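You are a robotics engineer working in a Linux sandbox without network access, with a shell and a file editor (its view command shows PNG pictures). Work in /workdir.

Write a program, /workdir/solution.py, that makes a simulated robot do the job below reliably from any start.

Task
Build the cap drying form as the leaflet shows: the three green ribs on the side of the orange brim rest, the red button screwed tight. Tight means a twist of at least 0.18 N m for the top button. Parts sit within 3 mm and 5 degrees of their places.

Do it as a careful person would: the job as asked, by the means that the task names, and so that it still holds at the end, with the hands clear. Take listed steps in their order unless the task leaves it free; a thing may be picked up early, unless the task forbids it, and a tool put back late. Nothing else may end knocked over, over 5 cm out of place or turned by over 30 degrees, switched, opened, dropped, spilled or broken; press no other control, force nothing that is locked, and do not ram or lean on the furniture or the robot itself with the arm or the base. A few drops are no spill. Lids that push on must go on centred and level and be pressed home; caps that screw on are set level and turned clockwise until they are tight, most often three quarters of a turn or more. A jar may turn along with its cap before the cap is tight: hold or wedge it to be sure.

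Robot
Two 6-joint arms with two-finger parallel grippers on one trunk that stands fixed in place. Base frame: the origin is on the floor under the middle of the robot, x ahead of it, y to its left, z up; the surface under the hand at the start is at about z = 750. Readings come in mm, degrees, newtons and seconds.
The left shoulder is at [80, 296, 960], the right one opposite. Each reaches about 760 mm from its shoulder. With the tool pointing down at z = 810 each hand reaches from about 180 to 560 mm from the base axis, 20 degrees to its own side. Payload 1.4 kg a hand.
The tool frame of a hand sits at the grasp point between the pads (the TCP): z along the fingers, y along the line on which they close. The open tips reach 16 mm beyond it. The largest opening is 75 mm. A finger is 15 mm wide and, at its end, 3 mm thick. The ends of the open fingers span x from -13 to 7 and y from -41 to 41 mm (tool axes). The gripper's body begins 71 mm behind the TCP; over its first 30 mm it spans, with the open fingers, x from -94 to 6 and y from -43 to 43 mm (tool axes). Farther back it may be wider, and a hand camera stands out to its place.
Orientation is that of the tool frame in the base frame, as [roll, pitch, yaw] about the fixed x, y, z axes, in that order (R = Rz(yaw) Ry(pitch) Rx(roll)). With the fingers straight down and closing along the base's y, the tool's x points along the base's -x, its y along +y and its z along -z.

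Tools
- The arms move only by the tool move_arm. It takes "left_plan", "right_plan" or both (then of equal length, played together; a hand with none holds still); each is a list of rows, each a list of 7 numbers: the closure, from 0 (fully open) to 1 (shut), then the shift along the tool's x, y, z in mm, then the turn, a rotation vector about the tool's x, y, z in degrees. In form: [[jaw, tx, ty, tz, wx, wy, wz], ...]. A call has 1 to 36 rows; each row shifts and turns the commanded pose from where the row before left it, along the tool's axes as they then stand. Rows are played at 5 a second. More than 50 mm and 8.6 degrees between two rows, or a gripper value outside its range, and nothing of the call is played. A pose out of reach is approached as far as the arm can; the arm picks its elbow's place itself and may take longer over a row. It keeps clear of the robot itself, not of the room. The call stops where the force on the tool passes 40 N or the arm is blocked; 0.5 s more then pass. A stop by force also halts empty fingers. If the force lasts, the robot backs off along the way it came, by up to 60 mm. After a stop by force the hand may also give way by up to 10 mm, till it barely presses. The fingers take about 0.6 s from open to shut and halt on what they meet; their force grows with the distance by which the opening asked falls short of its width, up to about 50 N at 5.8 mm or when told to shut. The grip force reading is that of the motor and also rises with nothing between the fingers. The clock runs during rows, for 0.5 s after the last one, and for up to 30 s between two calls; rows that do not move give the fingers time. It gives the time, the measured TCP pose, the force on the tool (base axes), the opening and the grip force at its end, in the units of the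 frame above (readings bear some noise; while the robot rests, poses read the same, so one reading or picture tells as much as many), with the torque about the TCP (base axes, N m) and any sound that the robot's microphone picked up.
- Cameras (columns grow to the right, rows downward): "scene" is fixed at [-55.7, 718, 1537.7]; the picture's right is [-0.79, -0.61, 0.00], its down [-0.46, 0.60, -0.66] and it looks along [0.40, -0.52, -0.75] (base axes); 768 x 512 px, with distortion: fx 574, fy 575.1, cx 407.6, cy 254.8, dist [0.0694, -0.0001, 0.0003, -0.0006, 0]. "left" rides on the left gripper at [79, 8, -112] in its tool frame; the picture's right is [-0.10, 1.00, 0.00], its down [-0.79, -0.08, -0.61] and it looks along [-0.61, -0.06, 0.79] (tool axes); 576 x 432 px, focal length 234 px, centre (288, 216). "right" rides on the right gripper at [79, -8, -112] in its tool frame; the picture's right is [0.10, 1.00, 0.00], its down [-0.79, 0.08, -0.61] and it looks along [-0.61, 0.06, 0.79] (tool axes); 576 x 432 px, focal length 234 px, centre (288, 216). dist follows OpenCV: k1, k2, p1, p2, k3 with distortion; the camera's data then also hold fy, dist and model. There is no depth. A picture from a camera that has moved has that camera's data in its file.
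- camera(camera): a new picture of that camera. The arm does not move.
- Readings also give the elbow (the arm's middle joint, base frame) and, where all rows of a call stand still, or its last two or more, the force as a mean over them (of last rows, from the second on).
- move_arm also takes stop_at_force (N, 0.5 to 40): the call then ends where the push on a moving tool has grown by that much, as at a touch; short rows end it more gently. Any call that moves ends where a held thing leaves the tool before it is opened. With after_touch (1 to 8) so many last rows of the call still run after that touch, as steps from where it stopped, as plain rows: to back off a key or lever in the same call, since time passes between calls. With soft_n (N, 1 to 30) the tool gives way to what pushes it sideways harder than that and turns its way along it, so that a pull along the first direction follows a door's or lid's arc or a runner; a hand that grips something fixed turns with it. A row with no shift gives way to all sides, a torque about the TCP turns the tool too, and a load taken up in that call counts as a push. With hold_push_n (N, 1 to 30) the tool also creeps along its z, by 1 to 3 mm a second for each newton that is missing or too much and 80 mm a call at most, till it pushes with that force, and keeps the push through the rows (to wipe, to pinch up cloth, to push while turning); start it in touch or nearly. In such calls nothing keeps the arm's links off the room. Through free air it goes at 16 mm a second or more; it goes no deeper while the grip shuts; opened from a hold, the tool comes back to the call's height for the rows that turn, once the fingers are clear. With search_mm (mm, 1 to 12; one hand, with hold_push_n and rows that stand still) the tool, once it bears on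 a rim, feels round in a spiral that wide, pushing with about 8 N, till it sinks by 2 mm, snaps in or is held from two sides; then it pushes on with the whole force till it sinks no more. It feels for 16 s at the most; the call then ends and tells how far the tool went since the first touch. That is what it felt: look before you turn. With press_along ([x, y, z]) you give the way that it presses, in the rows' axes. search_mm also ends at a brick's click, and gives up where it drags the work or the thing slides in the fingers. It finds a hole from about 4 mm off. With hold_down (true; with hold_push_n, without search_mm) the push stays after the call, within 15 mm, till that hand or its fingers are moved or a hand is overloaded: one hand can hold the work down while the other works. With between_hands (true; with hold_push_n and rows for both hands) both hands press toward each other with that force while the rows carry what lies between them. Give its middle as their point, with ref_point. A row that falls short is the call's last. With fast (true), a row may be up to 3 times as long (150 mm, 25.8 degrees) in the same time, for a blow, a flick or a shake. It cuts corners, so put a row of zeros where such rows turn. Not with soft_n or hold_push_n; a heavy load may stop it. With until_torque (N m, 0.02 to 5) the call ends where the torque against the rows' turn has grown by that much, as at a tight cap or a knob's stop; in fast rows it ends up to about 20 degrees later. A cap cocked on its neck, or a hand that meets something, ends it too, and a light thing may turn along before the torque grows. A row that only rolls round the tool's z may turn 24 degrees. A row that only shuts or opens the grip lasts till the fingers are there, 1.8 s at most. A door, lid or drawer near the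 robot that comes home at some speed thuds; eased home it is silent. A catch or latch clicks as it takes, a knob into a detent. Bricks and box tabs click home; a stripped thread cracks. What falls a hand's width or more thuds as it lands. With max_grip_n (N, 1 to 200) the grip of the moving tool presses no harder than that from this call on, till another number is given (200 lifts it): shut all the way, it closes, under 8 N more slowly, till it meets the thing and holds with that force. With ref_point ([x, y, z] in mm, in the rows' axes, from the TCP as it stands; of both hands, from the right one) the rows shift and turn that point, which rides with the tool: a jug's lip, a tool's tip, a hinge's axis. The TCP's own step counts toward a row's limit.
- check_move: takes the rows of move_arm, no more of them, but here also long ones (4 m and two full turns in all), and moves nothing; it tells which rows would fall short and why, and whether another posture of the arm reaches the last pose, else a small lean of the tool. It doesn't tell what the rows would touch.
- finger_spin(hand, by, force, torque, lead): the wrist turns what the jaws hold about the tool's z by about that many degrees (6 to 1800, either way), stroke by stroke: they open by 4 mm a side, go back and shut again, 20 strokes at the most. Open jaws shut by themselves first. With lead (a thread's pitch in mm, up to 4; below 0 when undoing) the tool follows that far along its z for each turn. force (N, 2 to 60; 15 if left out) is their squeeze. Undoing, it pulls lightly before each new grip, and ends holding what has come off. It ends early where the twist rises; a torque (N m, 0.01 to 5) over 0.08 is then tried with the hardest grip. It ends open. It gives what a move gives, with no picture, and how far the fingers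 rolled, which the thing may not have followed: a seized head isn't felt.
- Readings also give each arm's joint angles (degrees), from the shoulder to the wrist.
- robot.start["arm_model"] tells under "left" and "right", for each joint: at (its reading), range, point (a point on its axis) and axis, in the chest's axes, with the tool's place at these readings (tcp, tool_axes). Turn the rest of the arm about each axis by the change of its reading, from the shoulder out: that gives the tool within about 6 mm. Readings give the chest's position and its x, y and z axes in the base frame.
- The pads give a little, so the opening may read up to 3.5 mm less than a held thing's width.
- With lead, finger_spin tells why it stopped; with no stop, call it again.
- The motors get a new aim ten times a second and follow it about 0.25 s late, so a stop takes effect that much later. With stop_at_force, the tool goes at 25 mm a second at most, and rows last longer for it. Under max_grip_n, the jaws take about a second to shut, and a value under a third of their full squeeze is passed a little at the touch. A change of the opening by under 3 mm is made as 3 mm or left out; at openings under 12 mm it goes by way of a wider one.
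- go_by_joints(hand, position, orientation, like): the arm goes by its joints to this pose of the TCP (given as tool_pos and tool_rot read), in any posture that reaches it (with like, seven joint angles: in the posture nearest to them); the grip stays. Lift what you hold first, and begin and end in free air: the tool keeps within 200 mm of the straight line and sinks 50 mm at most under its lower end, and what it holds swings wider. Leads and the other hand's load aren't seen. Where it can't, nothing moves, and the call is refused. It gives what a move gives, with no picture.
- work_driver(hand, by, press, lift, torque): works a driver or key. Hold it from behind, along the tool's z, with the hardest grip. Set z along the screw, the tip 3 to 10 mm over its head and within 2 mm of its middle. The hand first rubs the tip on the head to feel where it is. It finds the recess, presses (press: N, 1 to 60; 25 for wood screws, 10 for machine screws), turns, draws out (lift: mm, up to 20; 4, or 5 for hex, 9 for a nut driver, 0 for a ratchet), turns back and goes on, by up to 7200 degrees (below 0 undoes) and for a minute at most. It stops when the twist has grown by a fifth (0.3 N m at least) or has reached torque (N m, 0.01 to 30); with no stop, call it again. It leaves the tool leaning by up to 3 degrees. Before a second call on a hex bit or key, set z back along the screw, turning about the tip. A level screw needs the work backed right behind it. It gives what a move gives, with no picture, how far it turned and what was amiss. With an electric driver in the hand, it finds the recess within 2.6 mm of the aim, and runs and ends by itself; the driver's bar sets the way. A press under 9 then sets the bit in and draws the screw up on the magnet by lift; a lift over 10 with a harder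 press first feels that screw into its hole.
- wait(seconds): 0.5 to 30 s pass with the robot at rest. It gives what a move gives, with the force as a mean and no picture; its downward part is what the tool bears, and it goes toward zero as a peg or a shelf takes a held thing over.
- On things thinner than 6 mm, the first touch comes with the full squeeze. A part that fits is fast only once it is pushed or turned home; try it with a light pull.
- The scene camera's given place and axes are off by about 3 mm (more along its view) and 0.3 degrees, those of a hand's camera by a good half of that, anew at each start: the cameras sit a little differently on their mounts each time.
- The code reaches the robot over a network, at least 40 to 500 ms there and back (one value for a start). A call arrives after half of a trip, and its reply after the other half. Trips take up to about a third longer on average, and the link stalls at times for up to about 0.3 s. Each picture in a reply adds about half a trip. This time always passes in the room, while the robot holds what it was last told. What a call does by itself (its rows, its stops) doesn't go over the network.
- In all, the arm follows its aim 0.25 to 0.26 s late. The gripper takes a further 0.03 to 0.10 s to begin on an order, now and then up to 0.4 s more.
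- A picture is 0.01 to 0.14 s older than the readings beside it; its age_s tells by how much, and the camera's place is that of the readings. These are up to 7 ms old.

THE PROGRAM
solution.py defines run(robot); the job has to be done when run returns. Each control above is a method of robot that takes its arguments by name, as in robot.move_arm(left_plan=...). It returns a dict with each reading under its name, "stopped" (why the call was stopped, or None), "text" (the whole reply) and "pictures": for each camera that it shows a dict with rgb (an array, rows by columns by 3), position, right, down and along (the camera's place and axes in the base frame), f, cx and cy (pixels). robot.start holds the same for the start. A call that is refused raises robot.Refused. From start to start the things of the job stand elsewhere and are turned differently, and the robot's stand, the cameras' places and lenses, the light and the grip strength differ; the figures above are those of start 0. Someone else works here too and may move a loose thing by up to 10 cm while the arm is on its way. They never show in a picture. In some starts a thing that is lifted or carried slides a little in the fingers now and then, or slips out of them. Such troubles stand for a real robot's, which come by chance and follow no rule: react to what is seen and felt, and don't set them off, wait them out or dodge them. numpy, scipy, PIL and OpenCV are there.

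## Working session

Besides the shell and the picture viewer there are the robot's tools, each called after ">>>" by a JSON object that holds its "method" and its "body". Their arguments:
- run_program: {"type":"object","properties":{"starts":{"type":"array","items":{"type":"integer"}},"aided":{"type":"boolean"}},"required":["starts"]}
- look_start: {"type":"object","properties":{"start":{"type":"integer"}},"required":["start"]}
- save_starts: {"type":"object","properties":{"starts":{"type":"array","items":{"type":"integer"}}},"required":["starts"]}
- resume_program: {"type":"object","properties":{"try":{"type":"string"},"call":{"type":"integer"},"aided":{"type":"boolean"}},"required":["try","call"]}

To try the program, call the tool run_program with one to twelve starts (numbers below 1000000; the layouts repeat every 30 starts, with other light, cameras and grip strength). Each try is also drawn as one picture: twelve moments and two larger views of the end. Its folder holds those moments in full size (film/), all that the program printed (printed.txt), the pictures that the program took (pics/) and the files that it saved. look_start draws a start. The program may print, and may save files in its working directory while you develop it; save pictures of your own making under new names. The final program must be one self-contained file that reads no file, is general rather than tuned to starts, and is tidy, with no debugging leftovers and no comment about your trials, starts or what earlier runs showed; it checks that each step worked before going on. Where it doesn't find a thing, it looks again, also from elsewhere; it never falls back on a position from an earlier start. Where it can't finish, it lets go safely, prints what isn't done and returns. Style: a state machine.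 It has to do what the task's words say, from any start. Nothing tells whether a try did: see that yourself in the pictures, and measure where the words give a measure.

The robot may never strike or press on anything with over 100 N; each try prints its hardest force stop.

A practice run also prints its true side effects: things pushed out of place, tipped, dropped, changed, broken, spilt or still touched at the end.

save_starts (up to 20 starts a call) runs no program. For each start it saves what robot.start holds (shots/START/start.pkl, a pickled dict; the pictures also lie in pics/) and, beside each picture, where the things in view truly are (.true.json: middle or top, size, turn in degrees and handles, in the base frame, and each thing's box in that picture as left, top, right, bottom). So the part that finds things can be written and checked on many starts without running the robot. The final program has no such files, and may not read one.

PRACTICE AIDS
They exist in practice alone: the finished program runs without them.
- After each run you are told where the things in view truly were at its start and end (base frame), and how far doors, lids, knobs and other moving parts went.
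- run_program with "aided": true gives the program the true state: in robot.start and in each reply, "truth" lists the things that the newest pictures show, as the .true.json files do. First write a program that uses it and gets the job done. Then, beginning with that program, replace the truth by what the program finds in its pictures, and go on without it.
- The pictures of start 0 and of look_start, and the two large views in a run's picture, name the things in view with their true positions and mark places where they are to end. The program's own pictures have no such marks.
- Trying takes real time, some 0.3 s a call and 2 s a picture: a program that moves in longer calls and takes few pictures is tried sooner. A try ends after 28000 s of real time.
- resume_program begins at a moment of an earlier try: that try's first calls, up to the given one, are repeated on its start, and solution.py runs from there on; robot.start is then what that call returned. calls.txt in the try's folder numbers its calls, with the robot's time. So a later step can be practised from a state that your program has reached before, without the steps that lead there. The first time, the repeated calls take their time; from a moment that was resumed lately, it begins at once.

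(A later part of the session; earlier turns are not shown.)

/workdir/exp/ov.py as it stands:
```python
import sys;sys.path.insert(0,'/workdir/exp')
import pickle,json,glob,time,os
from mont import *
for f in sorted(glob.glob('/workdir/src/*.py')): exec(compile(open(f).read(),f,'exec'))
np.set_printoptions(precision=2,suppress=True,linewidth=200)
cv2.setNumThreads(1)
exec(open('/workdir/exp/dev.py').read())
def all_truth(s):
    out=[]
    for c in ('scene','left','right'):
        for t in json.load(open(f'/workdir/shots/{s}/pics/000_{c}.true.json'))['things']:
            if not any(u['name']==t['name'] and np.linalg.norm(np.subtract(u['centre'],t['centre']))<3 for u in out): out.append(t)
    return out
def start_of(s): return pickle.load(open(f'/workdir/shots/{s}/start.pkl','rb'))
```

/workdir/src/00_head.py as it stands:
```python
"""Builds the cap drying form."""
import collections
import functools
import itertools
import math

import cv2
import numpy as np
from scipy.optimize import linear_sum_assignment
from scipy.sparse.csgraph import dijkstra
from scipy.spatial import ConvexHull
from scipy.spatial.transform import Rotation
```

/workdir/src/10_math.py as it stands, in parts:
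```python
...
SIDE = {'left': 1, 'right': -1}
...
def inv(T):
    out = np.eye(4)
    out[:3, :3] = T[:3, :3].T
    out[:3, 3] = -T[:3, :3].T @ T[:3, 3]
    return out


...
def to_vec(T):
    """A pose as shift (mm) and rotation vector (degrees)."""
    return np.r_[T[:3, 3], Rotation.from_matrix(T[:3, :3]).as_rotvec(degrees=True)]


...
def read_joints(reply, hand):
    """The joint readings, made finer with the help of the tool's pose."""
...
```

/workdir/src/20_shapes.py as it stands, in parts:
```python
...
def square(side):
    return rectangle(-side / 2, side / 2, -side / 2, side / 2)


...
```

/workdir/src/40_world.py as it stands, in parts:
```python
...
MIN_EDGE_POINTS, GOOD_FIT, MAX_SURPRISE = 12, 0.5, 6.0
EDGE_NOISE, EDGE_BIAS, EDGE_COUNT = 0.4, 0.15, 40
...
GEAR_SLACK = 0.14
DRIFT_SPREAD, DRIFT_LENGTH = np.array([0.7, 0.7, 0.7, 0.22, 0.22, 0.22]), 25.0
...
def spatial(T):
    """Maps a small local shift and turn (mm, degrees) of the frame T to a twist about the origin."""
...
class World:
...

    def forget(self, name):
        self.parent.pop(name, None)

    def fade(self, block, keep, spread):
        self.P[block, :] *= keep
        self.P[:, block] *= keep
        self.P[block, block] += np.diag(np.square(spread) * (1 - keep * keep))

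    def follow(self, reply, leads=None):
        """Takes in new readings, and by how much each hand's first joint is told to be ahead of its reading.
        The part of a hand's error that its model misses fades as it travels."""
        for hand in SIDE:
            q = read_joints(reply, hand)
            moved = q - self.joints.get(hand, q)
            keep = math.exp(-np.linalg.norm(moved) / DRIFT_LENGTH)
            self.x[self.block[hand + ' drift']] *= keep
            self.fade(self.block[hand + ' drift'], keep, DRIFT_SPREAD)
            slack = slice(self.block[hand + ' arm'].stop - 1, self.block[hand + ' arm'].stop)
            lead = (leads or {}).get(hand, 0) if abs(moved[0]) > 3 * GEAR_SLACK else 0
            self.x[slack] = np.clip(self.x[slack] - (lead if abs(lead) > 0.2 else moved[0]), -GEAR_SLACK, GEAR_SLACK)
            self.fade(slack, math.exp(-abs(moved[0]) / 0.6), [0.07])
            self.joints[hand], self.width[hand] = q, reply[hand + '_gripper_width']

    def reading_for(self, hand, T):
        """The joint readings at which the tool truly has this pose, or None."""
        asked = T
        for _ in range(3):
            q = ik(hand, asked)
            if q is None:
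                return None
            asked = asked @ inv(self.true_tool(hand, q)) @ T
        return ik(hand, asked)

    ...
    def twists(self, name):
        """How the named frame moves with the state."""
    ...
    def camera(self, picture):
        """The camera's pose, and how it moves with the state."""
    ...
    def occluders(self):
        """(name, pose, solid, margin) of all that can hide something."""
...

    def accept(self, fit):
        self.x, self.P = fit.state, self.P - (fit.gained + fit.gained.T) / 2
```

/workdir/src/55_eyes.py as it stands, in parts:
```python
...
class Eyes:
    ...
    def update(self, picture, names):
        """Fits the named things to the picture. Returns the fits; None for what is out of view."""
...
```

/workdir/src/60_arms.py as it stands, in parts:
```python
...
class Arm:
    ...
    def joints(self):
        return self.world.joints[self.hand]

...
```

```bash
cd /workdir; cat solution.py; cat exp/t4.py; ls runs runs/009_start1 exp; cat exp/mont.py
```

```text
"""Builds the cap drying form."""
import functools
import math

import cv2
import numpy as np
from scipy.sparse.csgraph import dijkstra
from scipy.spatial import ConvexHull
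from scipy.spatial.transform import Rotation

# ---------------------------------------------------------------- frames and kinematics

SIDE = {'left': 1, 'right': -1}
OTHER = {'left': 'right', 'right': 'left'}
JOINT_LO = np.array([-148., -88, 24, -88, 2, -118])
JOINT_HI = np.array([173., 118, 175, 88, 178, 118])
FLIP = np.diag([-1., 1, -1, 1])
FOREARM, FOREARM_BEND = np.hypot(245, 60), np.degrees(np.arctan2(60, 245))


def turn(i, j, deg):
    c, s = math.cos(math.radians(deg)), math.sin(math.radians(deg))
    T = np.eye(4)
    T[i, i], T[i, j], T[j, i], T[j, j] = c, -s, s, c
    return T


def rx(deg):
    return turn(1, 2, deg)


def ry(deg):
    return turn(2, 0, deg)


def rz(deg):
    return turn(0, 1, deg)


def tr(*p):
    T = np.eye(4)
    T[:3, 3] = p[0] if len(p) == 1 else p
    return T


def inv(T):
    out = np.eye(4)
    out[:3, :3] = T[:3, :3].T
    out[:3, 3] = -T[:3, :3].T @ T[:3, 3]
    return out


def apply(T, points):
    return np.asarray(points, float) @ T[:3, :3].T + T[:3, 3]


def to_vec(T):
    """A pose as shift (mm) and rotation vector (degrees)."""
    return np.r_[T[:3, 3], Rotation.from_matrix(T[:3, :3]).as_rotvec(degrees=True)]


def from_vec(v):
    T = tr(v[:3])
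    T[:3, :3] = cv2.Rodrigues(np.radians(np.asarray(v[3:], float)))[0]
    return T


def blend(A, B, share):
    T = A @ from_vec(np.r_[0, 0, 0, to_vec(inv(A) @ B)[3:] * share])
    T[:3, 3] = A[:3, 3] + share * (B[:3, 3] - A[:3, 3])
    return T


def wrap(deg, period=360):
    return (deg + period / 2) % period - period / 2


def heading(v):
    return math.degrees(math.atan2(v[1], v[0]))


def yaw(T):
    return heading(T[:3, 0])


def lean(T):
    return math.degrees(math.acos(min(1.0, T[2, 2])))


def unit(deg):
    return np.array([math.cos(math.radians(deg)), math.sin(math.radians(deg)), 0])


def tool(position, azimuth, tilt):
    """Tool pose with level jaws; the fingers point down, tilted forward towards the azimuth."""
    return tr(position) @ rz(azimuth) @ ry(-tilt) @ FLIP


def arm_base(hand):
    return np.array([60., 300 * SIDE[hand], 960])


def bearing(hand, point):
    return heading(np.asarray(point)[:2] - arm_base(hand)[:2])


def chain(hand, q):
    """Frames of the six joints (each turns about its JOINT_AXES axis) and of the tool."""
    s = SIDE[hand]
    frames = [tr(arm_base(hand)) @ rz(-s * q[0])]
    for link in (tr(20, 0, 0) @ ry(q[1]), tr(0, 0, 264) @ ry(q[2] - 90), tr(245, 0, 60) @ ry(q[3] - 90),
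                 tr(0, 0, -74) @ rx(s * (q[4] - 90)), rz(s * q[5]), tr(-44, 0, -166.3) @ FLIP):
        frames.append(frames[-1] @ link)
    return frames


def joint_axes(hand, frames):
    s = SIDE[hand]
    return np.array([sign * F[:3, k] for F, k, sign in zip(frames, (2, 1, 1, 1, 0, 2), (-s, 1, 1, 1, s, s))])


def fk(hand, q):
    return chain(hand, q)[-1]


def ik(hand, T):
    """Joint angles (elbow up) for a tool pose, or None if the pose lies beyond the arm's length."""
    s = SIDE[hand]
    wrist = T[:3, 3] - 166.3 * T[:3, 2] - 44 * T[:3, 0] - arm_base(hand)
    azimuth = heading(wrist)
    M = rz(-azimuth) @ T @ FLIP
    pitch = math.atan2(M[0, 2], M[2, 2])
    r = math.hypot(wrist[0], wrist[1]) - 20 + 74 * math.sin(pitch)
    z = wrist[2] + 74 * math.cos(pitch)
    c = (r * r + z * z - 264 ** 2 - FOREARM ** 2) / (2 * 264 * FOREARM)
    if abs(c) > 1:
        return None
    bend = math.acos(c)
    shoulder = math.degrees(math.atan2(r, z) - math.atan2(FOREARM * math.sin(bend), 264 + FOREARM * c))
    elbow = math.degrees(bend) + FOREARM_BEND
    swing = math.degrees(math.asin(np.clip(-M[1, 2], -1, 1)))
    return np.array([-s * azimuth, shoulder, elbow, math.degrees(pitch) - shoulder - elbow + 180,
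                     90 + s * swing, s * math.degrees(math.atan2(M[1, 0], M[1, 1]))])


def joint_margin(q):
    return -99.0 if q is None else float(min((q - JOINT_LO).min(), (JOINT_HI - q).min()))


def read_pose(reply, hand):
    T = tr(reply[hand + '_tool_pos'])
    T[:3, :3] = Rotation.from_euler('xyz', reply[hand + '_tool_rot'], degrees=True).as_matrix()
    return T


# ---------------------------------------------------------------- shapes

def circle(r, n=40):
    a = np.arange(n) * 2 * np.pi / n
    return r * np.c_[np.cos(a), np.sin(a)]


def rectangle(x0, x1, y0, y1):
    return np.array([[x0, y0], [x1, y0], [x1, y1], [x0, y1]], float)


def square(side):
    return rectangle(-side / 2, side / 2, -side / 2, side / 2)


def at_height(outline, z):
    return np.c_[outline, np.full(len(outline), float(z))]


def box(x0, x1, y0, y1, z0, z1):
    return np.vstack([at_height(rectangle(x0, x1, y0, y1), z) for z in (z0, z1)])


def rod(r, z0, z1, n=16):
    return np.vstack([at_height(circle(r, n), z) for z in (z0, z1)])


def normalised(v):
    return v / np.maximum(np.linalg.norm(v, axis=-1, keepdims=True), 1e-9)


class Solid:
    """A convex body, kept as its planes."""

    def __init__(self, corners):
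        hull = ConvexHull(corners)
        self.corners, self.facets = hull.points[hull.vertices], hull.points[hull.simplices]
        self.planes = np.unique(np.round(hull.equations, 5), axis=0)
        self.centre = (self.corners.min(0) + self.corners.max(0)) / 2
        self.radius = np.linalg.norm(self.corners - self.centre, axis=1).max()

    def hides(self, eye, points, grow):
        """Which points are hidden from the eye by this body, grown by so many millimetres."""
        ray = points - eye
        t = np.clip(ray @ (self.centre - eye) / (ray * ray).sum(1), 0, 1)
        out = np.linalg.norm(eye + t[:, None] * ray - self.centre, axis=1) < self.radius + max(grow, 0)
        if out.any():
            start = self.planes[:, :3] @ eye + self.planes[:, 3] - grow
            rate = ray[out] @ self.planes[:, :3].T
            rate[np.abs(rate) < 1e-9] = 1e-9
            t = -start / rate
            out[out] = np.where(rate < 0, t, 0).max(1).clip(0) < np.where(rate > 0, t, 1).min(1).clip(None, 1)
        return out

    def cloud(self, step):
        """Points all over the surface, about a step apart."""
        points = [self.corners]
        for a, b, c in self.facets:
            n = int(max(map(np.linalg.norm, (b - a, c - a, c - b))) * 2 / step) + 1
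            i, j = np.triu_indices(n + 1)
            points.append(a + np.outer(i, b - a) / n + np.outer(j - i, c - a) / n)
        points = np.vstack(points)
        return points[np.union1d(np.unique(points // step, axis=0, return_index=True)[1], range(len(self.corners)))]

    def distance(self, points):
        """A lower bound of the points' distances from the body; negative inside it."""
        return (points @ self.planes[:, :3].T + self.planes[:, 3]).max(1)


class Shape:
    """What a thing looks like (points on its edges) and what room it takes (convex solids)."""

    def __init__(self):
        self.solids, self.rows = [], []

    def solid(self, corners):
        self.solids.append(Solid(corners))
        return self

    def loft(self, rings, paint, place=np.eye(4), hole=False, use=None, sides=True, creases=True, step=2.5):
        """Adds the edges of the surface through anticlockwise rings, listed from the bottom up."""
        rings = np.array([apply(place, ring) for ring in rings])
        ahead = np.roll(rings, -1, axis=1)
        walls = normalised(np.cross(ahead[:-1] - rings[:-1], rings[1:] - rings[:-1])) * (-1 if hole else 1)
        cap = np.tile(place[:3, 2], (1, rings.shape[1], 1))
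        faces = np.concatenate([-cap, walls, cap])
        edges = [(rings[k], ahead[k], faces[k], faces[k + 1]) for k in (range(len(rings)) if use is None else use)]
        if sides:
            edges += [(rings[k], rings[k + 1], np.roll(walls[k], 1, axis=0), walls[k]) for k in range(len(walls))]
        for a, b, first, second in (edge for group in edges for edge in zip(*group)):
            length = np.linalg.norm(b - a)
            n = int(length / step + 0.61) or 1
            sharp = creases and first @ second < 0.8
            for t in (np.arange(n) + 0.5) / n:
                self.rows.append(np.r_[a + t * (b - a), (b - a) / length, first, second, sharp, hole,
                                       PAINTS.index(paint), length / n])
        return self

    def prism(self, outline, z0, z1, paint, **options):
        return self.loft([at_height(outline, z0), at_height(outline, z1)], paint, **options)

    def lathe(self, profile, paint, n=40, **options):
        return self.loft([at_height(circle(r, n), z) for r, z in profile], paint, **options)

    def done(self):
        rows = np.array(self.rows).reshape(-1, 16)
        self.points, self.along, self.first, self.second = (rows[:, k:k + 3] for k in (0, 3, 6, 9))
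        self.sharp, self.hole = rows[:, 12] > 0, rows[:, 13] > 0
        self.paint, self.length = rows[:, 14].astype(int), rows[:, 15]
        return self



def finger_solids(side):
    tip = [[7, 0, 16], [-5, 0, 16], [7, 3, 16], [-5, 3, 16], [-44, 0, -35], [-44, 0, -68], [8, 0, -68],
           [-44, 15, -35], [-44, 22, -68], [8, 24, -68], [8, 24, -58]]
    heel = [[x, y, z] for x, z in ((-44, -35), (-44, -68), (-96, -56), (-96, -68)) for y in (0, 15 if z > -40 else 21)]
    return [Solid(np.array(corners) * [1., side, 1]) for corners in (tip, heel)]


FINGERS = {side: finger_solids(side) for side in (1, -1)}
PALM = [Solid(box(-96, 8, -46, 46, -90, -61)), Solid(rod(31, -200, -90, 12) + [-44, 0, 0]),
        Solid(box(-96, -70, -18, 18, -120, -90))]
CAMERA = [Solid(apply(tr(88, 0, -124) @ ry(-37.6), box(-15, 15, -15, 15, -15, 15))),
          Solid(box(-16, 85, -6, 6, -132, -118))]
LINKS = [(1, Solid(box(-32, 32, -36, 36, -30, 290))),
         (2, Solid(np.vstack([box(-40, 50, -40, 40, -30, 90), box(200, 280, -32, 32, 25, 95)]))),
         (3, Solid(box(-35, 85, -32, 32, -105, 25)))]
SHELF = Solid(box(-200, 135, -400, 400, 0, 875))


def hand_solids(hand, width):
    """(place in the tool's frame, solid) of the fingers, the palm and the camera."""
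    return ([(tr(0, side * width / 2, 0), solid) for side in FINGERS for solid in FINGERS[side]]
            + [(np.eye(4), solid) for solid in PALM] + [(tr(0, 8 * SIDE[hand], 0), solid) for solid in CAMERA])

PAINTS=['any','wood','slate','metal','black','orange','blue','white','green','yellow','red']
G=dict(foot_r=75,foot_h=14,foot_c=3,foot_r2=72,sh=210,stud_r=3.8,post=12,pc=.6,top=227,
 sl_r=13.5,sl_hole=10,co_r=15.5,co_hole=10,co_h=16,sl_h=50,di_r=26,di_h=10,di_hole=5,bu_r=14,bu_h=18,bu_r2=11.5,bu_h2=14.5,
 pl_r=89,pl_t=12,s0=47,s1=78,sw=6.5,hub=28,pl_h=36,hole=13.2,
 bhub=28,bh=26,bt=5,bx0=14,bw0=13.5,bxk=123,bx1=133,bw1=55.5,bx2=139,lip0=18,lip1=34,
 r_in=14,r_top=92,r_k=64,r_b=37,r0=85,r1=85,r2=87.5,r3=92.5,r4=96.3,r5=97.8,r6=96.4,tab0=47.5,tab1=77.5,tab_h=11,rib_t=6,
 bl=162.5,bw=100,hl=28,hw=8,hh=21,rowx=50,rowy=142.5,hoff=12,rmid=49.5)
import os,json
if os.path.exists('/workdir/exp/G.json'): G.update(json.load(open('/workdir/exp/G.json')))
UPRIGHT=rx(90)
def eased(side,c):
    a,b=side/2,side/2-c
    return np.array([[a,-b],[a,b],[b,a],[-b,a],[-a,b],[-a,-b],[-b,-a],[b,-a]])
def make(G,only=None):
    g=type('g',(),G);S={}
    S['foot']=(Shape().lathe([(g.foot_r,0),(g.foot_r,g.foot_h-g.foot_c),(g.foot_r2,g.foot_h)],'slate',n=96,creases=False,step=5)
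      .prism(eased(g.post,g.pc),g.foot_h,g.sh,'metal',use=[1],creases=False).lathe([(g.stud_r,g.sh),(g.stud_r,g.top-2),(g.stud_r-1,g.top)],'metal',n=24,use=[2],creases=False)
      .solid(rod(g.foot_r-2,0,g.foot_h-.5,24)).solid(box(-5.7,5.7,-5.7,5.7,g.foot_h,g.sh)).solid(rod(3.5,g.sh,g.top-.5,8)).done())
    for n,r,h,hole,paint in (('sleeve',g.sl_r,g.sl_h,g.sl_hole,'black'),('collar',g.co_r,g.co_h,g.co_hole,'blue'),('disc',g.di_r,g.di_h,g.di_hole,'white')):
        S[n]=Shape().lathe([(r,0),(r,h)],paint,creases=False).lathe([(hole,0),(hole,h)],paint,n=20,hole=True,sides=False,creases=False).solid(rod(r,0,h)).done()
    S['button']=Shape().lathe([(g.bu_r,0),(g.bu_r,g.bu_h2),(g.bu_r2,g.bu_h)],'red',creases=False).solid(rod(g.bu_r-.5,0,g.bu_h-2)).done()
    s=Shape().lathe([(g.pl_r,0),(g.pl_r,g.pl_t)],'white',n=120,step=5,creases=False)
    for k in range(8): s.prism(rectangle(g.s0,g.s1,-g.sw/2,g.sw/2),0,g.pl_t,'white',place=rz(45*k),hole=True,sides=False,use=[1])
    s.prism(square(g.hole),0,g.pl_h,'white',hole=True,sides=False,use=[1])
    S['plate']=s.solid(rod(g.pl_r,0,g.pl_t,32)).solid(box(-g.hub/2,g.hub/2,-g.hub/2,g.hub/2,g.pl_t,g.pl_h)).done()
    blade=np.array([[g.bx0,-g.bw0],[g.bxk,-g.bw1],[g.bx2,-g.bw1],[g.bx2,g.bw1],[g.bxk,g.bw1],[g.bx0,g.bw0]])
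    ys=np.linspace(1,-1,13);lip=np.vstack([[[-g.bw1,0],[g.bw1,0]],np.c_[g.bw1*ys,g.lip1-(g.lip1-g.lip0)*ys**2]]);LP=rz(90)@rx(90)
    s=Shape().prism(eased(g.bhub,.8),0,g.bh,'orange',creases=False).prism(square(g.hole),0,g.bh,'orange',hole=True,sides=False,use=[1]).prism(blade,0,g.bt,'orange',creases=False,step=4).prism(lip,g.bx1,g.bx2,'orange',place=LP,creases=False,step=4)
    S['brim']=s.solid(box(-g.bhub/2,g.bhub/2,-g.bhub/2,g.bhub/2,0,g.bh)).solid(np.vstack([at_height(blade,0),at_height(blade,g.bt)])).solid(apply(LP,np.vstack([at_height(lip,g.bx1),at_height(lip,g.bx2)]))).done()
    from scipy.interpolate import CubicSpline
    rr=CubicSpline(np.arange(7)*12,[G['r%d'%i] for i in range(7)]);a=np.arange(0,73,6.)
    arc=rr(a)[:,None]*np.c_[np.cos(np.radians(a)),np.sin(np.radians(a))]
    prof=np.vstack([arc,[[g.r_in,g.r_top],[g.r_in,g.r_k],[g.r_b,0]]]);tab=rectangle(g.tab0,g.tab1,-g.tab_h,0);t=g.rib_t/2
    for n in('green','yellow'):
        S[n]=(Shape().prism(prof,-t,t,n,place=UPRIGHT,creases=False).prism(tab,-t+.3,t-.3,n,place=UPRIGHT,creases=False)
          .solid(apply(UPRIGHT,np.vstack([at_height(prof,-t),at_height(prof,t)]))).solid(box(g.tab0,g.tab1,-t+.3,t-.3,-g.tab_h,2)).done())
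    S['plate board']=Shape().prism(rectangle(-g.bw,g.bw,-g.bl,g.bl),0,8,'wood',creases=False,step=8).solid(box(-g.bw,g.bw,-g.bl,g.bl,0,8)).done()
    s=Shape().prism(rectangle(-g.bw,g.bw,-g.bl,g.bl),0,8,'wood',creases=False,step=8).solid(box(-g.bw,g.bw,-g.bl,g.bl,0,8))
    for i in range(8):
        x,y=(-g.rowx if i<4 else g.rowx)+g.hoff,-g.rowy+45*(i%4);s.solid(box(x-g.hl,x+g.hl,y-g.hw,y+g.hw,8,g.hh))
    S['rib board']=s.done()
    return S
PAINT_RANGE=np.array([
 [[-9,-9,-9],[9,9,9],[1,1,1]],
 [[-0.8,0.07,-0.52],[0.25,0.25,-0.22],[.25,.05,.06]],
 [[-1.3,-0.17,-0.09],[-0.42,-0.04,0.06],[.1,.04,.05]],
 [[-9,-9,-9],[9,9,9],[1,1,1]],
 [[-3,-0.12,-0.2],[-0.9,0.1,0.05],[.15,.08,.1]],
 [[-1.3,0.4,-1.5],[0.2,0.85,-0.5],[.3,.07,.1]],
 [[-1.5,-0.7,0.2],[0.1,-0.15,0.7],[.3,.08,.06]],
 [[0.18,-0.07,-0.17],[1.5,0.04,-0.03],[.07,.04,.04]],
 [[-1.7,-0.8,-0.8],[0.0,-0.22,-0.25],[.3,.06,.08]],
 [[-1.5,0.0,-1.9],[0.2,0.24,-0.72],[.3,.06,.1]],
 [[-1.5,0.7,-0.35],[0.1,1.5,0.1],[.3,.12,.08]]])
SHAPES=make(G)
def shape_of(n): return SHAPES[n] if n in SHAPES else SHAPES[n.split()[0]]
ARM_SPREAD=np.zeros(6);DRIFT_SPREAD=np.array([6,6,6,3,3,3.]);DRIFT_LENGTH=30
< truncated lines 349-658 >
...S ** 2
            for scale in (spread, 0.5 * spread, 0.4 * spread):
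                weight = quality / (1 + (miss / scale) ** 2) ** 2
                weight = weight / EDGE_NOISE ** 2 / (1 + weight.sum() / EDGE_COUNT)
                H = J.T @ (weight[:, None] * J)
                gain = np.linalg.solve(np.eye(7) + H @ prior, np.c_[H, J.T @ (weight * target)])
                miss = target - J @ prior @ gain[:, 7]
            score = float((np.minimum(quality / 0.3, 1) * np.exp(-0.5 * (miss / 0.8) ** 2)).mean())
            self.x = start + PG @ gain[:6, 7]
            self.surprise = math.sqrt(max(gain[:6, 7] @ prior[:6, :6] @ gain[:6, 7], 0))
            self.last = edges, miss, weight
            C, camera = self.camera(picture)
            edges, shift = self.edges(name, picture, C, self.occluders()), np.zeros(2)
            if len(edges.index) < MIN_EDGE_POINTS:
                score = 0.0
                break
        if score < GOOD_FIT or self.surprise > MAX_SURPRISE:
            self.x = start
            return min(score, GOOD_FIT - 0.01)
        self.P = self.P - PG @ gain[:6, :6] @ PG.T
        self.P = (self.P + self.P.T) / 2
        return score



# ---------------------------------------------------------------- free room and paths

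# Room that belongs to the leaflet, the cap box and the cleaning things, in the rib board's frame.
KEEP_OUT = [Solid(np.vstack([box(-620, 0, 190, 500, 0, 1), box(-620, 0, 270, 500, 329, 330)])),
            Solid(box(-1000, -650, -40, 500, 0, 110)), Solid(box(125, 700, 40, 500, 0, 40)),
            Solid(box(290, 700, 40, 500, 0, 80)), Solid(box(100, 700, 330, 600, 0, 300))]
TABLE_Z = 750.0
TRAVEL_GAP = 28


@functools.lru_cache(maxsize=None)
def cloud_of(solid, step):
    return solid.cloud(step)


class Room:
    """What one arm, with what it carries, has to keep clear of."""

    def __init__(self, world, hand, ignore=(), width=None, load=None):
        self.world, self.hand = world, hand
        bodies = [(T, solid) for name, T, solid, _ in world.occluders()
                  if name not in ignore and world.holder(name) != hand]
        if 'rib board' in world.parent:
            bodies += [(world.pose('rib board'), solid) for solid in KEEP_OUT]
        self.planes = [solid.planes @ inv(T) for T, solid in bodies]
        corners = [apply(T, solid.corners) for T, solid in bodies]
        self.low, self.high = np.array([c.min(0) for c in corners]), np.array([c.max(0) for c in corners])
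        self.links = [(k, cloud_of(solid, 30)) for k, solid in LINKS]
        if load is None:
            load = [(name, inv(world.pose(hand)) @ world.pose(name)) for name in world.parent
                    if world.parent[name] == hand and name not in ignore]
        self.equip(world.width[hand] if width is None else width, load)

    def equip(self, width, load=()):
        """Sets the opening of the jaws, and the things in them as (name, pose in the tool's frame)."""
        parts = hand_solids(self.hand, width) + [(T, solid) for name, T in load for solid in shape_of(name).solids]
        self.cloud = np.vstack([apply(T, cloud_of(solid, 10)) for T, solid in parts])

    def points_gap(self, points, enough=60):
        gap = min(enough, points[:, 2].min() - TABLE_Z)
        apart = np.maximum(self.low - points.max(0), points.min(0) - self.high).max(1)
        for k in np.argsort(apart):
            if apart[k] >= gap:
                break
            reach = max(gap, 0)
            near = points[((points > self.low[k] - reach) & (points < self.high[k] + reach)).all(1)]
            if len(near):
                gap = min(gap, (near @ self.planes[k][:, :3].T + self.planes[k][:, 3]).max(1).min())
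        return gap

    def tool_gap(self, T, enough=60):
        return self.points_gap(apply(T, self.cloud), enough)

    def gap(self, q, enough=60):
        """The least distance from everything at these joint readings."""
        if joint_margin(q) < 0:
            return -99.0
        frames = self.world.true_chain(self.hand, q)
        gap = self.tool_gap(self.world.true_tool(self.hand, q), enough)
        return self.points_gap(np.vstack([apply(frames[k], cloud) for k, cloud in self.links]), gap)

    def between(self, a, b):
        """Joint readings on the way from a to b, close enough together for checking."""
        n = int(np.abs((b - a) * [1, 1, 1, 0.6, 0.5, 0.4]).max() / 1.5) + 1
        return [a + (b - a) * k / n for k in range(1, n + 1)]

    def path(self, start, goal):
        """Joint readings, closely spaced, that lead from start to goal well clear of everything; or None."""
        ends = [(fk(self.hand, q), self.gap(q)) for q in (start, goal)]

        def clear(q, slope):
            T = fk(self.hand, q)
            need = min([TRAVEL_GAP] + [gap - 2 + slope * np.linalg.norm(T[:3, 3] - E[:3, 3]) for E, gap in ends])
            return self.gap(q, need) >= need

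        random = np.random.default_rng(0)
        for slope, count in ((0.25, 0), (0.2, 60), (0.08, 160)):
            nodes = [start, goal] + [q for q in self.waypoints(ends, count, random) if clear(q, slope)]
            cost = np.linalg.norm((np.array(nodes)[:, None] - nodes) * [1, 1, 1, 0.6, 0.5, 0.4], axis=2) + 3
            checked = set()
            for _ in range(150):
                before = dijkstra(cost, indices=1, return_predecessors=True)[1]
                if before[0] < 0:
                    break
                route = [0]
                while route[-1] != 1:
                    route.append(before[route[-1]])
                legs = list(zip(route, route[1:]))
                for i, j in (leg for leg in legs if leg not in checked):
                    steps = self.between(nodes[i], nodes[j])
                    if not all(clear(q, slope) for q in steps[::4] + steps):
                        cost[i, j] = cost[j, i] = 0
                        break
                    checked.add((i, j))
                else:
                    return [q for i, j in legs for q in self.between(nodes[i], nodes[j])]
        return None

    def waypoints(self, ends, count, random):
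        poses = []
        for T, _ in ends:
            for rise in (35, 80, 140, 200):
                poses += [tr(0, 0, rise) @ T @ ry(-tilt) for tilt in (0, 15, 30)]
            poses += [tr(0, 0, 0.5 * back) @ T @ tr(0, 0, -back) for back in (30, 70)]
        for turn_ in range(-20, 71, 15):
            azimuth = -SIDE[self.hand] * turn_
            poses += [tool(arm_base(self.hand) + reach * unit(azimuth) + [0, 0, rise], azimuth, 35)
                      for reach in (300, 420) for rise in (60, 150)]
        for _ in range(count):
            poses.append(ends[random.integers(2)][0] @ from_vec(random.normal(0, [70, 70, 70, 20, 20, 30])))
        return [q for q in (ik(self.hand, T) for T in poses) if joint_margin(q) > 2]


# ---------------------------------------------------------------- moving the arms

DITHER = np.array([0.65, 1.7, -1.55, 1.3, 1.05, 1.05])
MAX_OPENING = 75.0


class Trouble(Exception):
    """A step didn't work."""


class Arms:
    """Plays tool poses as rows, and keeps track of the pose that each arm was last told."""

    def __init__(self, robot, world):
        self.robot, self.world, self.reply = robot, world, robot.start
        self.told = {hand: read_pose(robot.start, hand) for hand in SIDE}
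        self.opening = {hand: MAX_OPENING for hand in SIDE}

    def play(self, hand, poses, **options):
        """Returns whether all poses were reached without a stop."""
        rows, last = [], self.told[hand]
        for T in poses:
            step = to_vec(inv(last) @ T)
            n = int(max(np.linalg.norm(step[:3]) / 48, np.linalg.norm(step[3:]) / 8.3)) + 1
            rows += [blend(last, T, k / n) for k in range(1, n + 1)]
            last = T
        for first in range(0, len(rows), 36):
            part = [self.told[hand]] + rows[first:first + 36]
            plan = [[1 - self.opening[hand] / MAX_OPENING] + to_vec(inv(A) @ B).tolist() for A, B in zip(part, part[1:])]
            self.reply = self.robot.move_arm(**{hand + '_plan': plan}, **options)
            self.world.follow(self.reply)
            self.told[hand] = part[-1]
            if self.reply['stopped'] or 'out of reach' in self.reply['text']:
                self.told[hand] = read_pose(self.reply, hand)
                return False
        return True

    def travel(self, hand, goal, room=None):
        """Goes to these joint readings through free room, the more slowly the nearer it is to anything."""
        room = room or Room(self.world, hand)
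        path = room.path(self.world.joints[hand], goal)
        if path is None:
            raise Trouble(f'no free way for the {hand} arm')
        poses, last = [], fk(hand, self.world.joints[hand])
        for q, ahead in zip(path, path[1:]):
            step, pace = to_vec(inv(last) @ fk(hand, ahead)), np.clip(room.gap(q) / 50, 0.3, 1)
            if max(np.linalg.norm(step[:3]) / 42, np.linalg.norm(step[3:]) / 8) > pace:
                last = fk(hand, q)
                poses.append(last)
        return self.play(hand, poses + [fk(hand, goal)])

    def settle(self, hand, q):
        """Shakes the joints less and less round these readings, so that friction leaves them close to there."""
        swings = [0, 1, 1, -0.75, -0.75, 0.5, 0.5, -0.25, -0.25, 0]
        return self.play(hand, [fk(hand, q + DITHER * swing) for swing in swings])

NAMES={'form foot':'foot','long sleeve':'sleeve','short collar':'collar','crown disc':'disc','top button':'button','band plate':'plate','brim rest':'brim','green rib':'green','yellow rib':'yellow','rib board':'rib board','plate board':'plate board'}
def truth_poses(tt):
    out={};k=0
    for t in tt:
        n=NAMES.get(t['name'])
        if n is None or t['tilt']: continue
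        T=tr(t['centre'][0],t['centre'][1],t['foot_top_z'][0])@rz(t['yaw'])
        if n in('green','yellow'): T=T@tr(-49.5,0,12);n=f'{n} {k}';k+=1
        if n=='brim': T=T@rz(-90)@tr(-62.5,0,0)
        out[n]=T
    if 'rib board' not in out and 'green 0' in out and k==8: out['rib board']=out['green 0']@tr(99.5,142.5,-21)
    return out
import pickle
def run(robot):
    log=[]
    try: go(robot,log)
    finally: pickle.dump(log,open('log.pkl','wb'))
def go(robot,log):
    w=World(robot.start);tt=robot.start['truth'];P=truth_poses(tt)
    for n,T in P.items(): w.put(n,T,[1]*6)
    a=Arms(robot,w);rng=np.random.default_rng(int(robot.start['left_tool_pos'][0]*10))
    for h in SIDE:
        T=a.told[h];robot.go_by_joints(hand=h,position=T[:3,3].tolist(),orientation=Rotation.from_matrix(T[:3,:3]).as_euler('xyz',degrees=True).tolist())
    def snap(c,tag):
        r=robot.camera(camera=c);log.append(dict(cam=c,tag=tag,pic=r['pictures'][c],truth=r.get('truth'),told=dict(a.told),r={k:v for k,v in a.reply.items() if k not in('pictures','truth')}))
    park={h:ik(h,tool([250,430*SIDE[h],1050],30*SIDE[h],30)) for h in SIDE}
    for h in SIDE: a.travel(h,park[h])
    snap('scene','park')
    for h in SIDE:
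        room=Room(w,h);n=0
        while n<34:
            names=['plate','brim','foot','foot','sleeve','green 1'] if h=='left' else ['foot','sleeve','collar','disc','button','green 0','yellow 4','yellow 6']
            tgt=P.get(names[rng.integers(len(names))],P['foot'])[:3,3]+rng.normal(0,25,3)*[1,1,0]
            T=tool(tgt+[0,0,rng.uniform(50,230)],bearing(h,tgt)+rng.uniform(-100,100)*rng.uniform(.3,1),rng.uniform(-10,55));T[:3,3]=tgt+np.array([0,0,40])+(T[:3,:3]@[0,0,-1]*.6+[0,0,.4])*rng.uniform(20,220)
            q=ik(h,T)
            if joint_margin(q)<4 or room.gap(q)<32 or T[0,3]<200 or (T@[88,0,-124,1])[0]<170: continue
            try: ok=a.travel(h,q,room)
            except Trouble as e: print(e);continue
            if not ok: print('stop',a.reply['text'][:200])
            snap(h,'far');n+=1
            if n%11==0:
                for k in range(4):
                    a.settle(h,q+rng.normal(0,.3,6));snap(h,'settle')
                for k in range(4):
                    a.play(h,[tr(0,0,-3)@a.told[h]]);snap(h,'step')
        a.travel(h,park[h])
exec(open('/workdir/exp/ov.py').read())
R=pickle.load(open('/workdir/exp/cal1.pkl','rb'))
def rack():
    s=Shape()
    for n,H in zip(RIBS,HOLDERS): s.include(shape_of(n),H)
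    return s
RACK=rack()
def one(s):
    L=[p for p in pickle.load(open(f'/workdir/runs/009_start{s}/log.pkl','rb')) if p['cam']!='scene'];st=start_of(s);P=truth_poses(all_truth(s))
    out=[]
    for i,p in enumerate(L):
        if p['tag']!='far' or p['pic']['position'][2]<1020: continue
        w=World(st);w.follow(p['r']);e=Eyes(None,w);pic=e.picture(p['cam'],p['pic']);line=f"{s} {i} {p['cam'][0]} z{pic.given[2,3]:.0f} tc{np.median(np.vstack(e.table_samples[p['cam']]),0)/R[s][i]['tc']} "
        for n in ['board','foot','plate','brim','sleeve','collar','disc','button']:
            t=time.time()
            if n=='board': f=e.search(pic,n,[tr(0,0,TABLE_Z)@T for T in turns(n,8)],[30,30,1,.3,.3,6],RACK)
            else: f=e.search(pic,n,[tr(0,0,TABLE_Z if n=='foot' else BOARD_Z)@T for T in turns(n,9)],[30,30,1,.3,.3,6])
            Ct=R[s][i]['C'];px=pic.project(apply(inv(Ct),P[n][:3,3]+[0,0,10]));inview=pic.inside(px,30) and px[1]<215 and apply(inv(Ct),P[n][:3,3])[2]>0
            if f:
                d=to_vec(inv(inv(Ct)@P[n])@inv(w.camera(pic)[0])@w.pose(n));per=PERIOD.get(n,360)
                bad=np.linalg.norm(d[:2])>15 or (per and abs(wrap(d[5],per))>6)
                line+=f"{n[:3]}{f.score:.2f}"+(f"!{np.linalg.norm(d[:2]):.0f}/{wrap(d[5],per or 1):.0f}" if bad else '')+' '
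            elif inview: line+=n[:3]+'-- '
        out.append(line)
    return out
from multiprocessing import Pool
t=time.time()
with Pool(2) as pool:
    for o in pool.map(one,[int(a) for a in sys.argv[1:]]): print('\n'.join(o))
print(time.time()-t)
exp:
G.json
arm.py
arm2.py
armdata.pkl
ba.py
base.py
bf.py
cal1.pkl
cal1.py
cv.py
dev.py
e1.py
e2.py
e3.py
e4.py
fake.py
geo.py
gr.py
lay.py
mont.py
ov.py
rect.py
t1.py
t2.py
t3.py
t4.py
t5.py
t6.py
t7.py
truth.py

runs:
003_start1
004_start1
005_start1
006_start4
007_start1
007_start2
007_start3
007_start7
008_start1
008_start4
009_start1
009_start12
009_start22
009_start9

runs/009_start1:
calls.txt
film
film.png
log.pkl
pics
printed.txt
solution.py
import cv2, numpy as np
def bright(im):
    im=im.astype(np.float32);return np.clip(255*(im/np.percentile(im,99.5))**0.75,0,255).astype(np.uint8)
def mont(ims,cols,path,labels=None):
    h=max(i.shape[0] for i in ims);w=max(i.shape[1] for i in ims);rows=(len(ims)+cols-1)//cols
    o=np.zeros((rows*h,cols*w,3),np.uint8)
    for k,i in enumerate(ims):
        y,x=k//cols*h,k%cols*w;o[y:y+i.shape[0],x:x+i.shape[1]]=i
        if labels: cv2.putText(o,str(labels[k]),(x+4,y+16),0,0.55,(255,255,0),1)
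    cv2.imwrite(path,o[:,:,::-1])
def crop(im,x0,y0,x1,y1,f): return cv2.resize(im[y0:y1,x0:x1],None,fx=f,fy=f,interpolation=cv2.INTER_CUBIC)
```

View /workdir/start0/pics/000_scene.png

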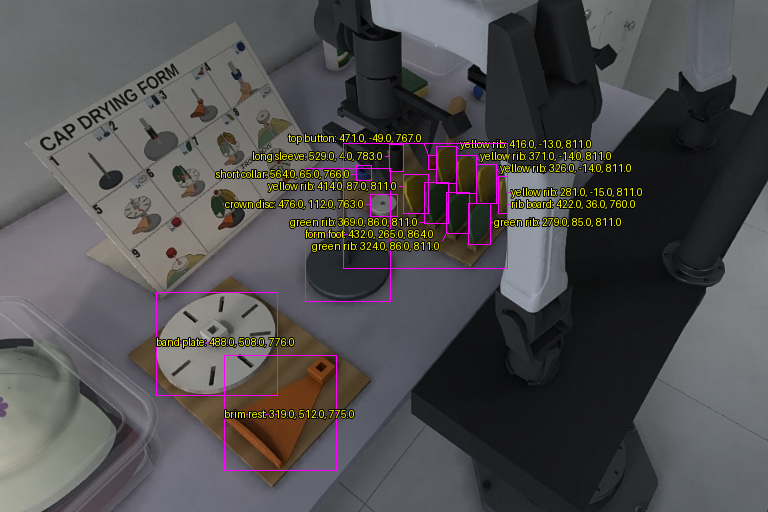

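```bash
cd /workdir; head -12 runs/009_start1/calls.txt | cut -c1-200; cat runs/009_start1/printed.txt | head; 
python3 - <<'E'
import re
p='/workdir/src/40_world.py';s=open(p).read()
s=s.replace('''    def forget(self, name):
''','''    def rebase(self, name, parent, turn_=np.eye(4)):
        """Makes a thing move with another from now on, and keeps what is known of it. Its frame may be turned."""
        pose, G = self.pose(name) @ turn_, self.twists(name) - (0 if parent is None else self.twists(parent))
        M = np.eye(len(self.x))
        M[self.block[name]] = np.linalg.solve(spatial(pose), G)
        self.parent[name], self.base[name] = parent, pose if parent is None else inv(self.pose(parent)) @ pose
        self.x[self.block[name]], self.P = 0, M @ self.P @ M.T

    def confine(self, name, other, pose, frame, spread):
        """Takes in that another thing holds this one at the pose, within the spread about and along a frame's axes."""
        G = np.linalg.solve(spatial(frame), self.twists(name) - self.twists(other))
        gain = np.linalg.solve(G @ self.P @ G.T + np.diag(np.square(spread)), G @ self.P).T
        self.x = self.x + gain @ to_vec(inv(frame) @ pose @ inv(self.pose(name)) @ frame)
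        self.P = self.P - gain @ G @ self.P

    def twin(self):
        """A copy to try things on."""
        twin = copy.copy(self)
        vars(twin).update({key: value.copy() for key, value in vars(self).items()})
        return twin

    def forget(self, name):
''')
old=s[s.index("    def follow(self"):s.index("    def reading_for")]
new='''    def follow(self, reply, leads=None):
        """Takes in new readings, and by how much each hand's first joint is told to be ahead of its reading."""
        for hand in SIDE:
            self.turn_joints(hand, read_joints(reply, hand), (leads or {}).get(hand, 0))
            self.width[hand] = reply[hand + '_gripper_width']

    def turn_joints(self, hand, q, lead=0):
        """The part of a hand's error that its model misses fades as it travels."""
        moved = q - self.joints.get(hand, q)
        keep = math.exp(-np.linalg.norm(moved) / DRIFT_LENGTH)
        self.x[self.block[hand + ' drift']] *= keep
        self.fade(self.block[hand + ' drift'], keep, DRIFT_SPREAD)
        slack = slice(self.block[hand + ' arm'].stop - 1, self.block[hand + ' arm'].stop)
        pull = lead if abs(lead) > 0.2 and abs(moved[0]) > 3 * GEAR_SLACK else moved[0]
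        self.x[slack] = np.clip(self.x[slack] - pull, -GEAR_SLACK, GEAR_SLACK)
        self.fade(slack, math.exp(-abs(moved[0]) / 0.6), [0.07])
        self.joints[hand] = q

'''
s=s.replace(old,new)
s=s.replace('''    def accept(self, fit):
''','''    def foresee(self, picture, names):
        """Lessens the doubt as much as good fits of these things to such a picture would."""
        (C, camera), occluders = self.camera(picture), self.occluders()
        for name in names:
            edges = self.edges(self.shape[name], self.pose(name), picture, C, occluders)
            if len(edges.index) >= 2 * MIN_EDGE_POINTS:
                G, J = self.twists(name) - camera, np.c_[edges.jacobian, edges.bounding]
                PG, H = self.P @ G.T, J.T @ J / EDGE_NOISE ** 2 / (2 + len(J) / EDGE_COUNT)
                prior = np.pad(G @ PG, (0, 1))
                prior[6, 6] = EDGE_BIAS ** 2
                self.P = self.P - PG @ np.linalg.solve(np.eye(7) + H @ prior, H)[:6, :6] @ PG.T

    def accept(self, fit):
''')
open(p,'w').write(s)
p='/workdir/src/00_head.py';s=open(p).read()
s=s.replace("import collections\n","import collections\nimport copy\n");open(p,'w').write(s)
E
cat exp/cal1.py | head -40
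```

```text
1 0.8 s go_by_joints
2 1.7 s go_by_joints
3 4.7 s move_arm
4 6.9 s move_arm
5 7.1 s camera
6 10.1 s move_arm
7 10.3 s camera
8 11.5 s move_arm
9 11.6 s camera
10 13.6 s move_arm
11 13.8 s camera
12 18.2 s move_arm
exec(open('/workdir/exp/ov.py').read());exec(open('/workdir/exp/truth.py').read())
from multiprocessing import Pool
cv2.setNumThreads(1)
PB={1:(435,286,-88),12:(401,505,-90),22:(371,367,-89),9:(507,302,-90)}
def load(s):
    L=pickle.load(open(f'/workdir/runs/009_start{s}/log.pkl','rb'));st=pickle.load(open(f'/workdir/shots/{s}/start.pkl','rb'))
    P=truth_poses(all_truth(s));P['plate board']=tr(PB[s][0],PB[s][1],750)@rz(PB[s][2])
    return [p for p in L if p['cam']!='scene'],st,P
def world_for(st,p,P,spread=[.3,.3,.1,.1,.1,.3]):
    w=World(st);w.follow(p['r']);pic=Picture(p['cam'],p['pic']);w.joints[p['cam']]=ik(p['cam'],pic.given@inv(w.mount[p['cam']]))
    for n,T in P.items(): w.put(n,T,spread)
    return w,pic
def one(s):
    L,st,P=load(s);out=[]
    tc={}
    for h in SIDE:
        cs=[set_table(*world_for(st,p,P)) for p in L if p['cam']==h];cs=np.array([c for c in cs if c is not None]);tc[h]=np.median(cs,0);print(s,h,tc[h],cs.std(0))
    for p in L:
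        w,pic=world_for(st,p,P);pic.balance(tc[p['cam']]);C=w.camera(pic)[0];oc=w.occluders()
        cnt={n:len(w.edges(n,pic,C,oc).index)*(2 if n in('brim','plate') else 1 if n in('foot',) else .5 if 'board' in n else .3) for n in P}
        sc={n:w.match(pic,n) for n in sorted(P,key=lambda n:-cnt[n])}
        out.append(dict(C=w.camera(pic)[0],sc=sc,tc=tc[p['cam']],doubt=np.sqrt(np.diag(w.P)[w.block[p['cam']+' drift']]),drift=w.x[w.block[p['cam']+' drift']].copy()))
    return out
if __name__=='__main__':
    with Pool(2) as pool: R=dict(zip(PB,pool.map(one,PB)))
    pickle.dump(R,open('/workdir/exp/cal1.pkl','wb'))
    for s in R:
        for n in R[s][0]['sc']:
            v=[r['sc'][n] for r in R[s] if r['sc'][n] is not None];print(n,len(v),np.round(np.percentile(v,[10,50]),2),end='; ')
        print()
    for r in R[1][::4]: print(r['drift'],r['doubt'])
```

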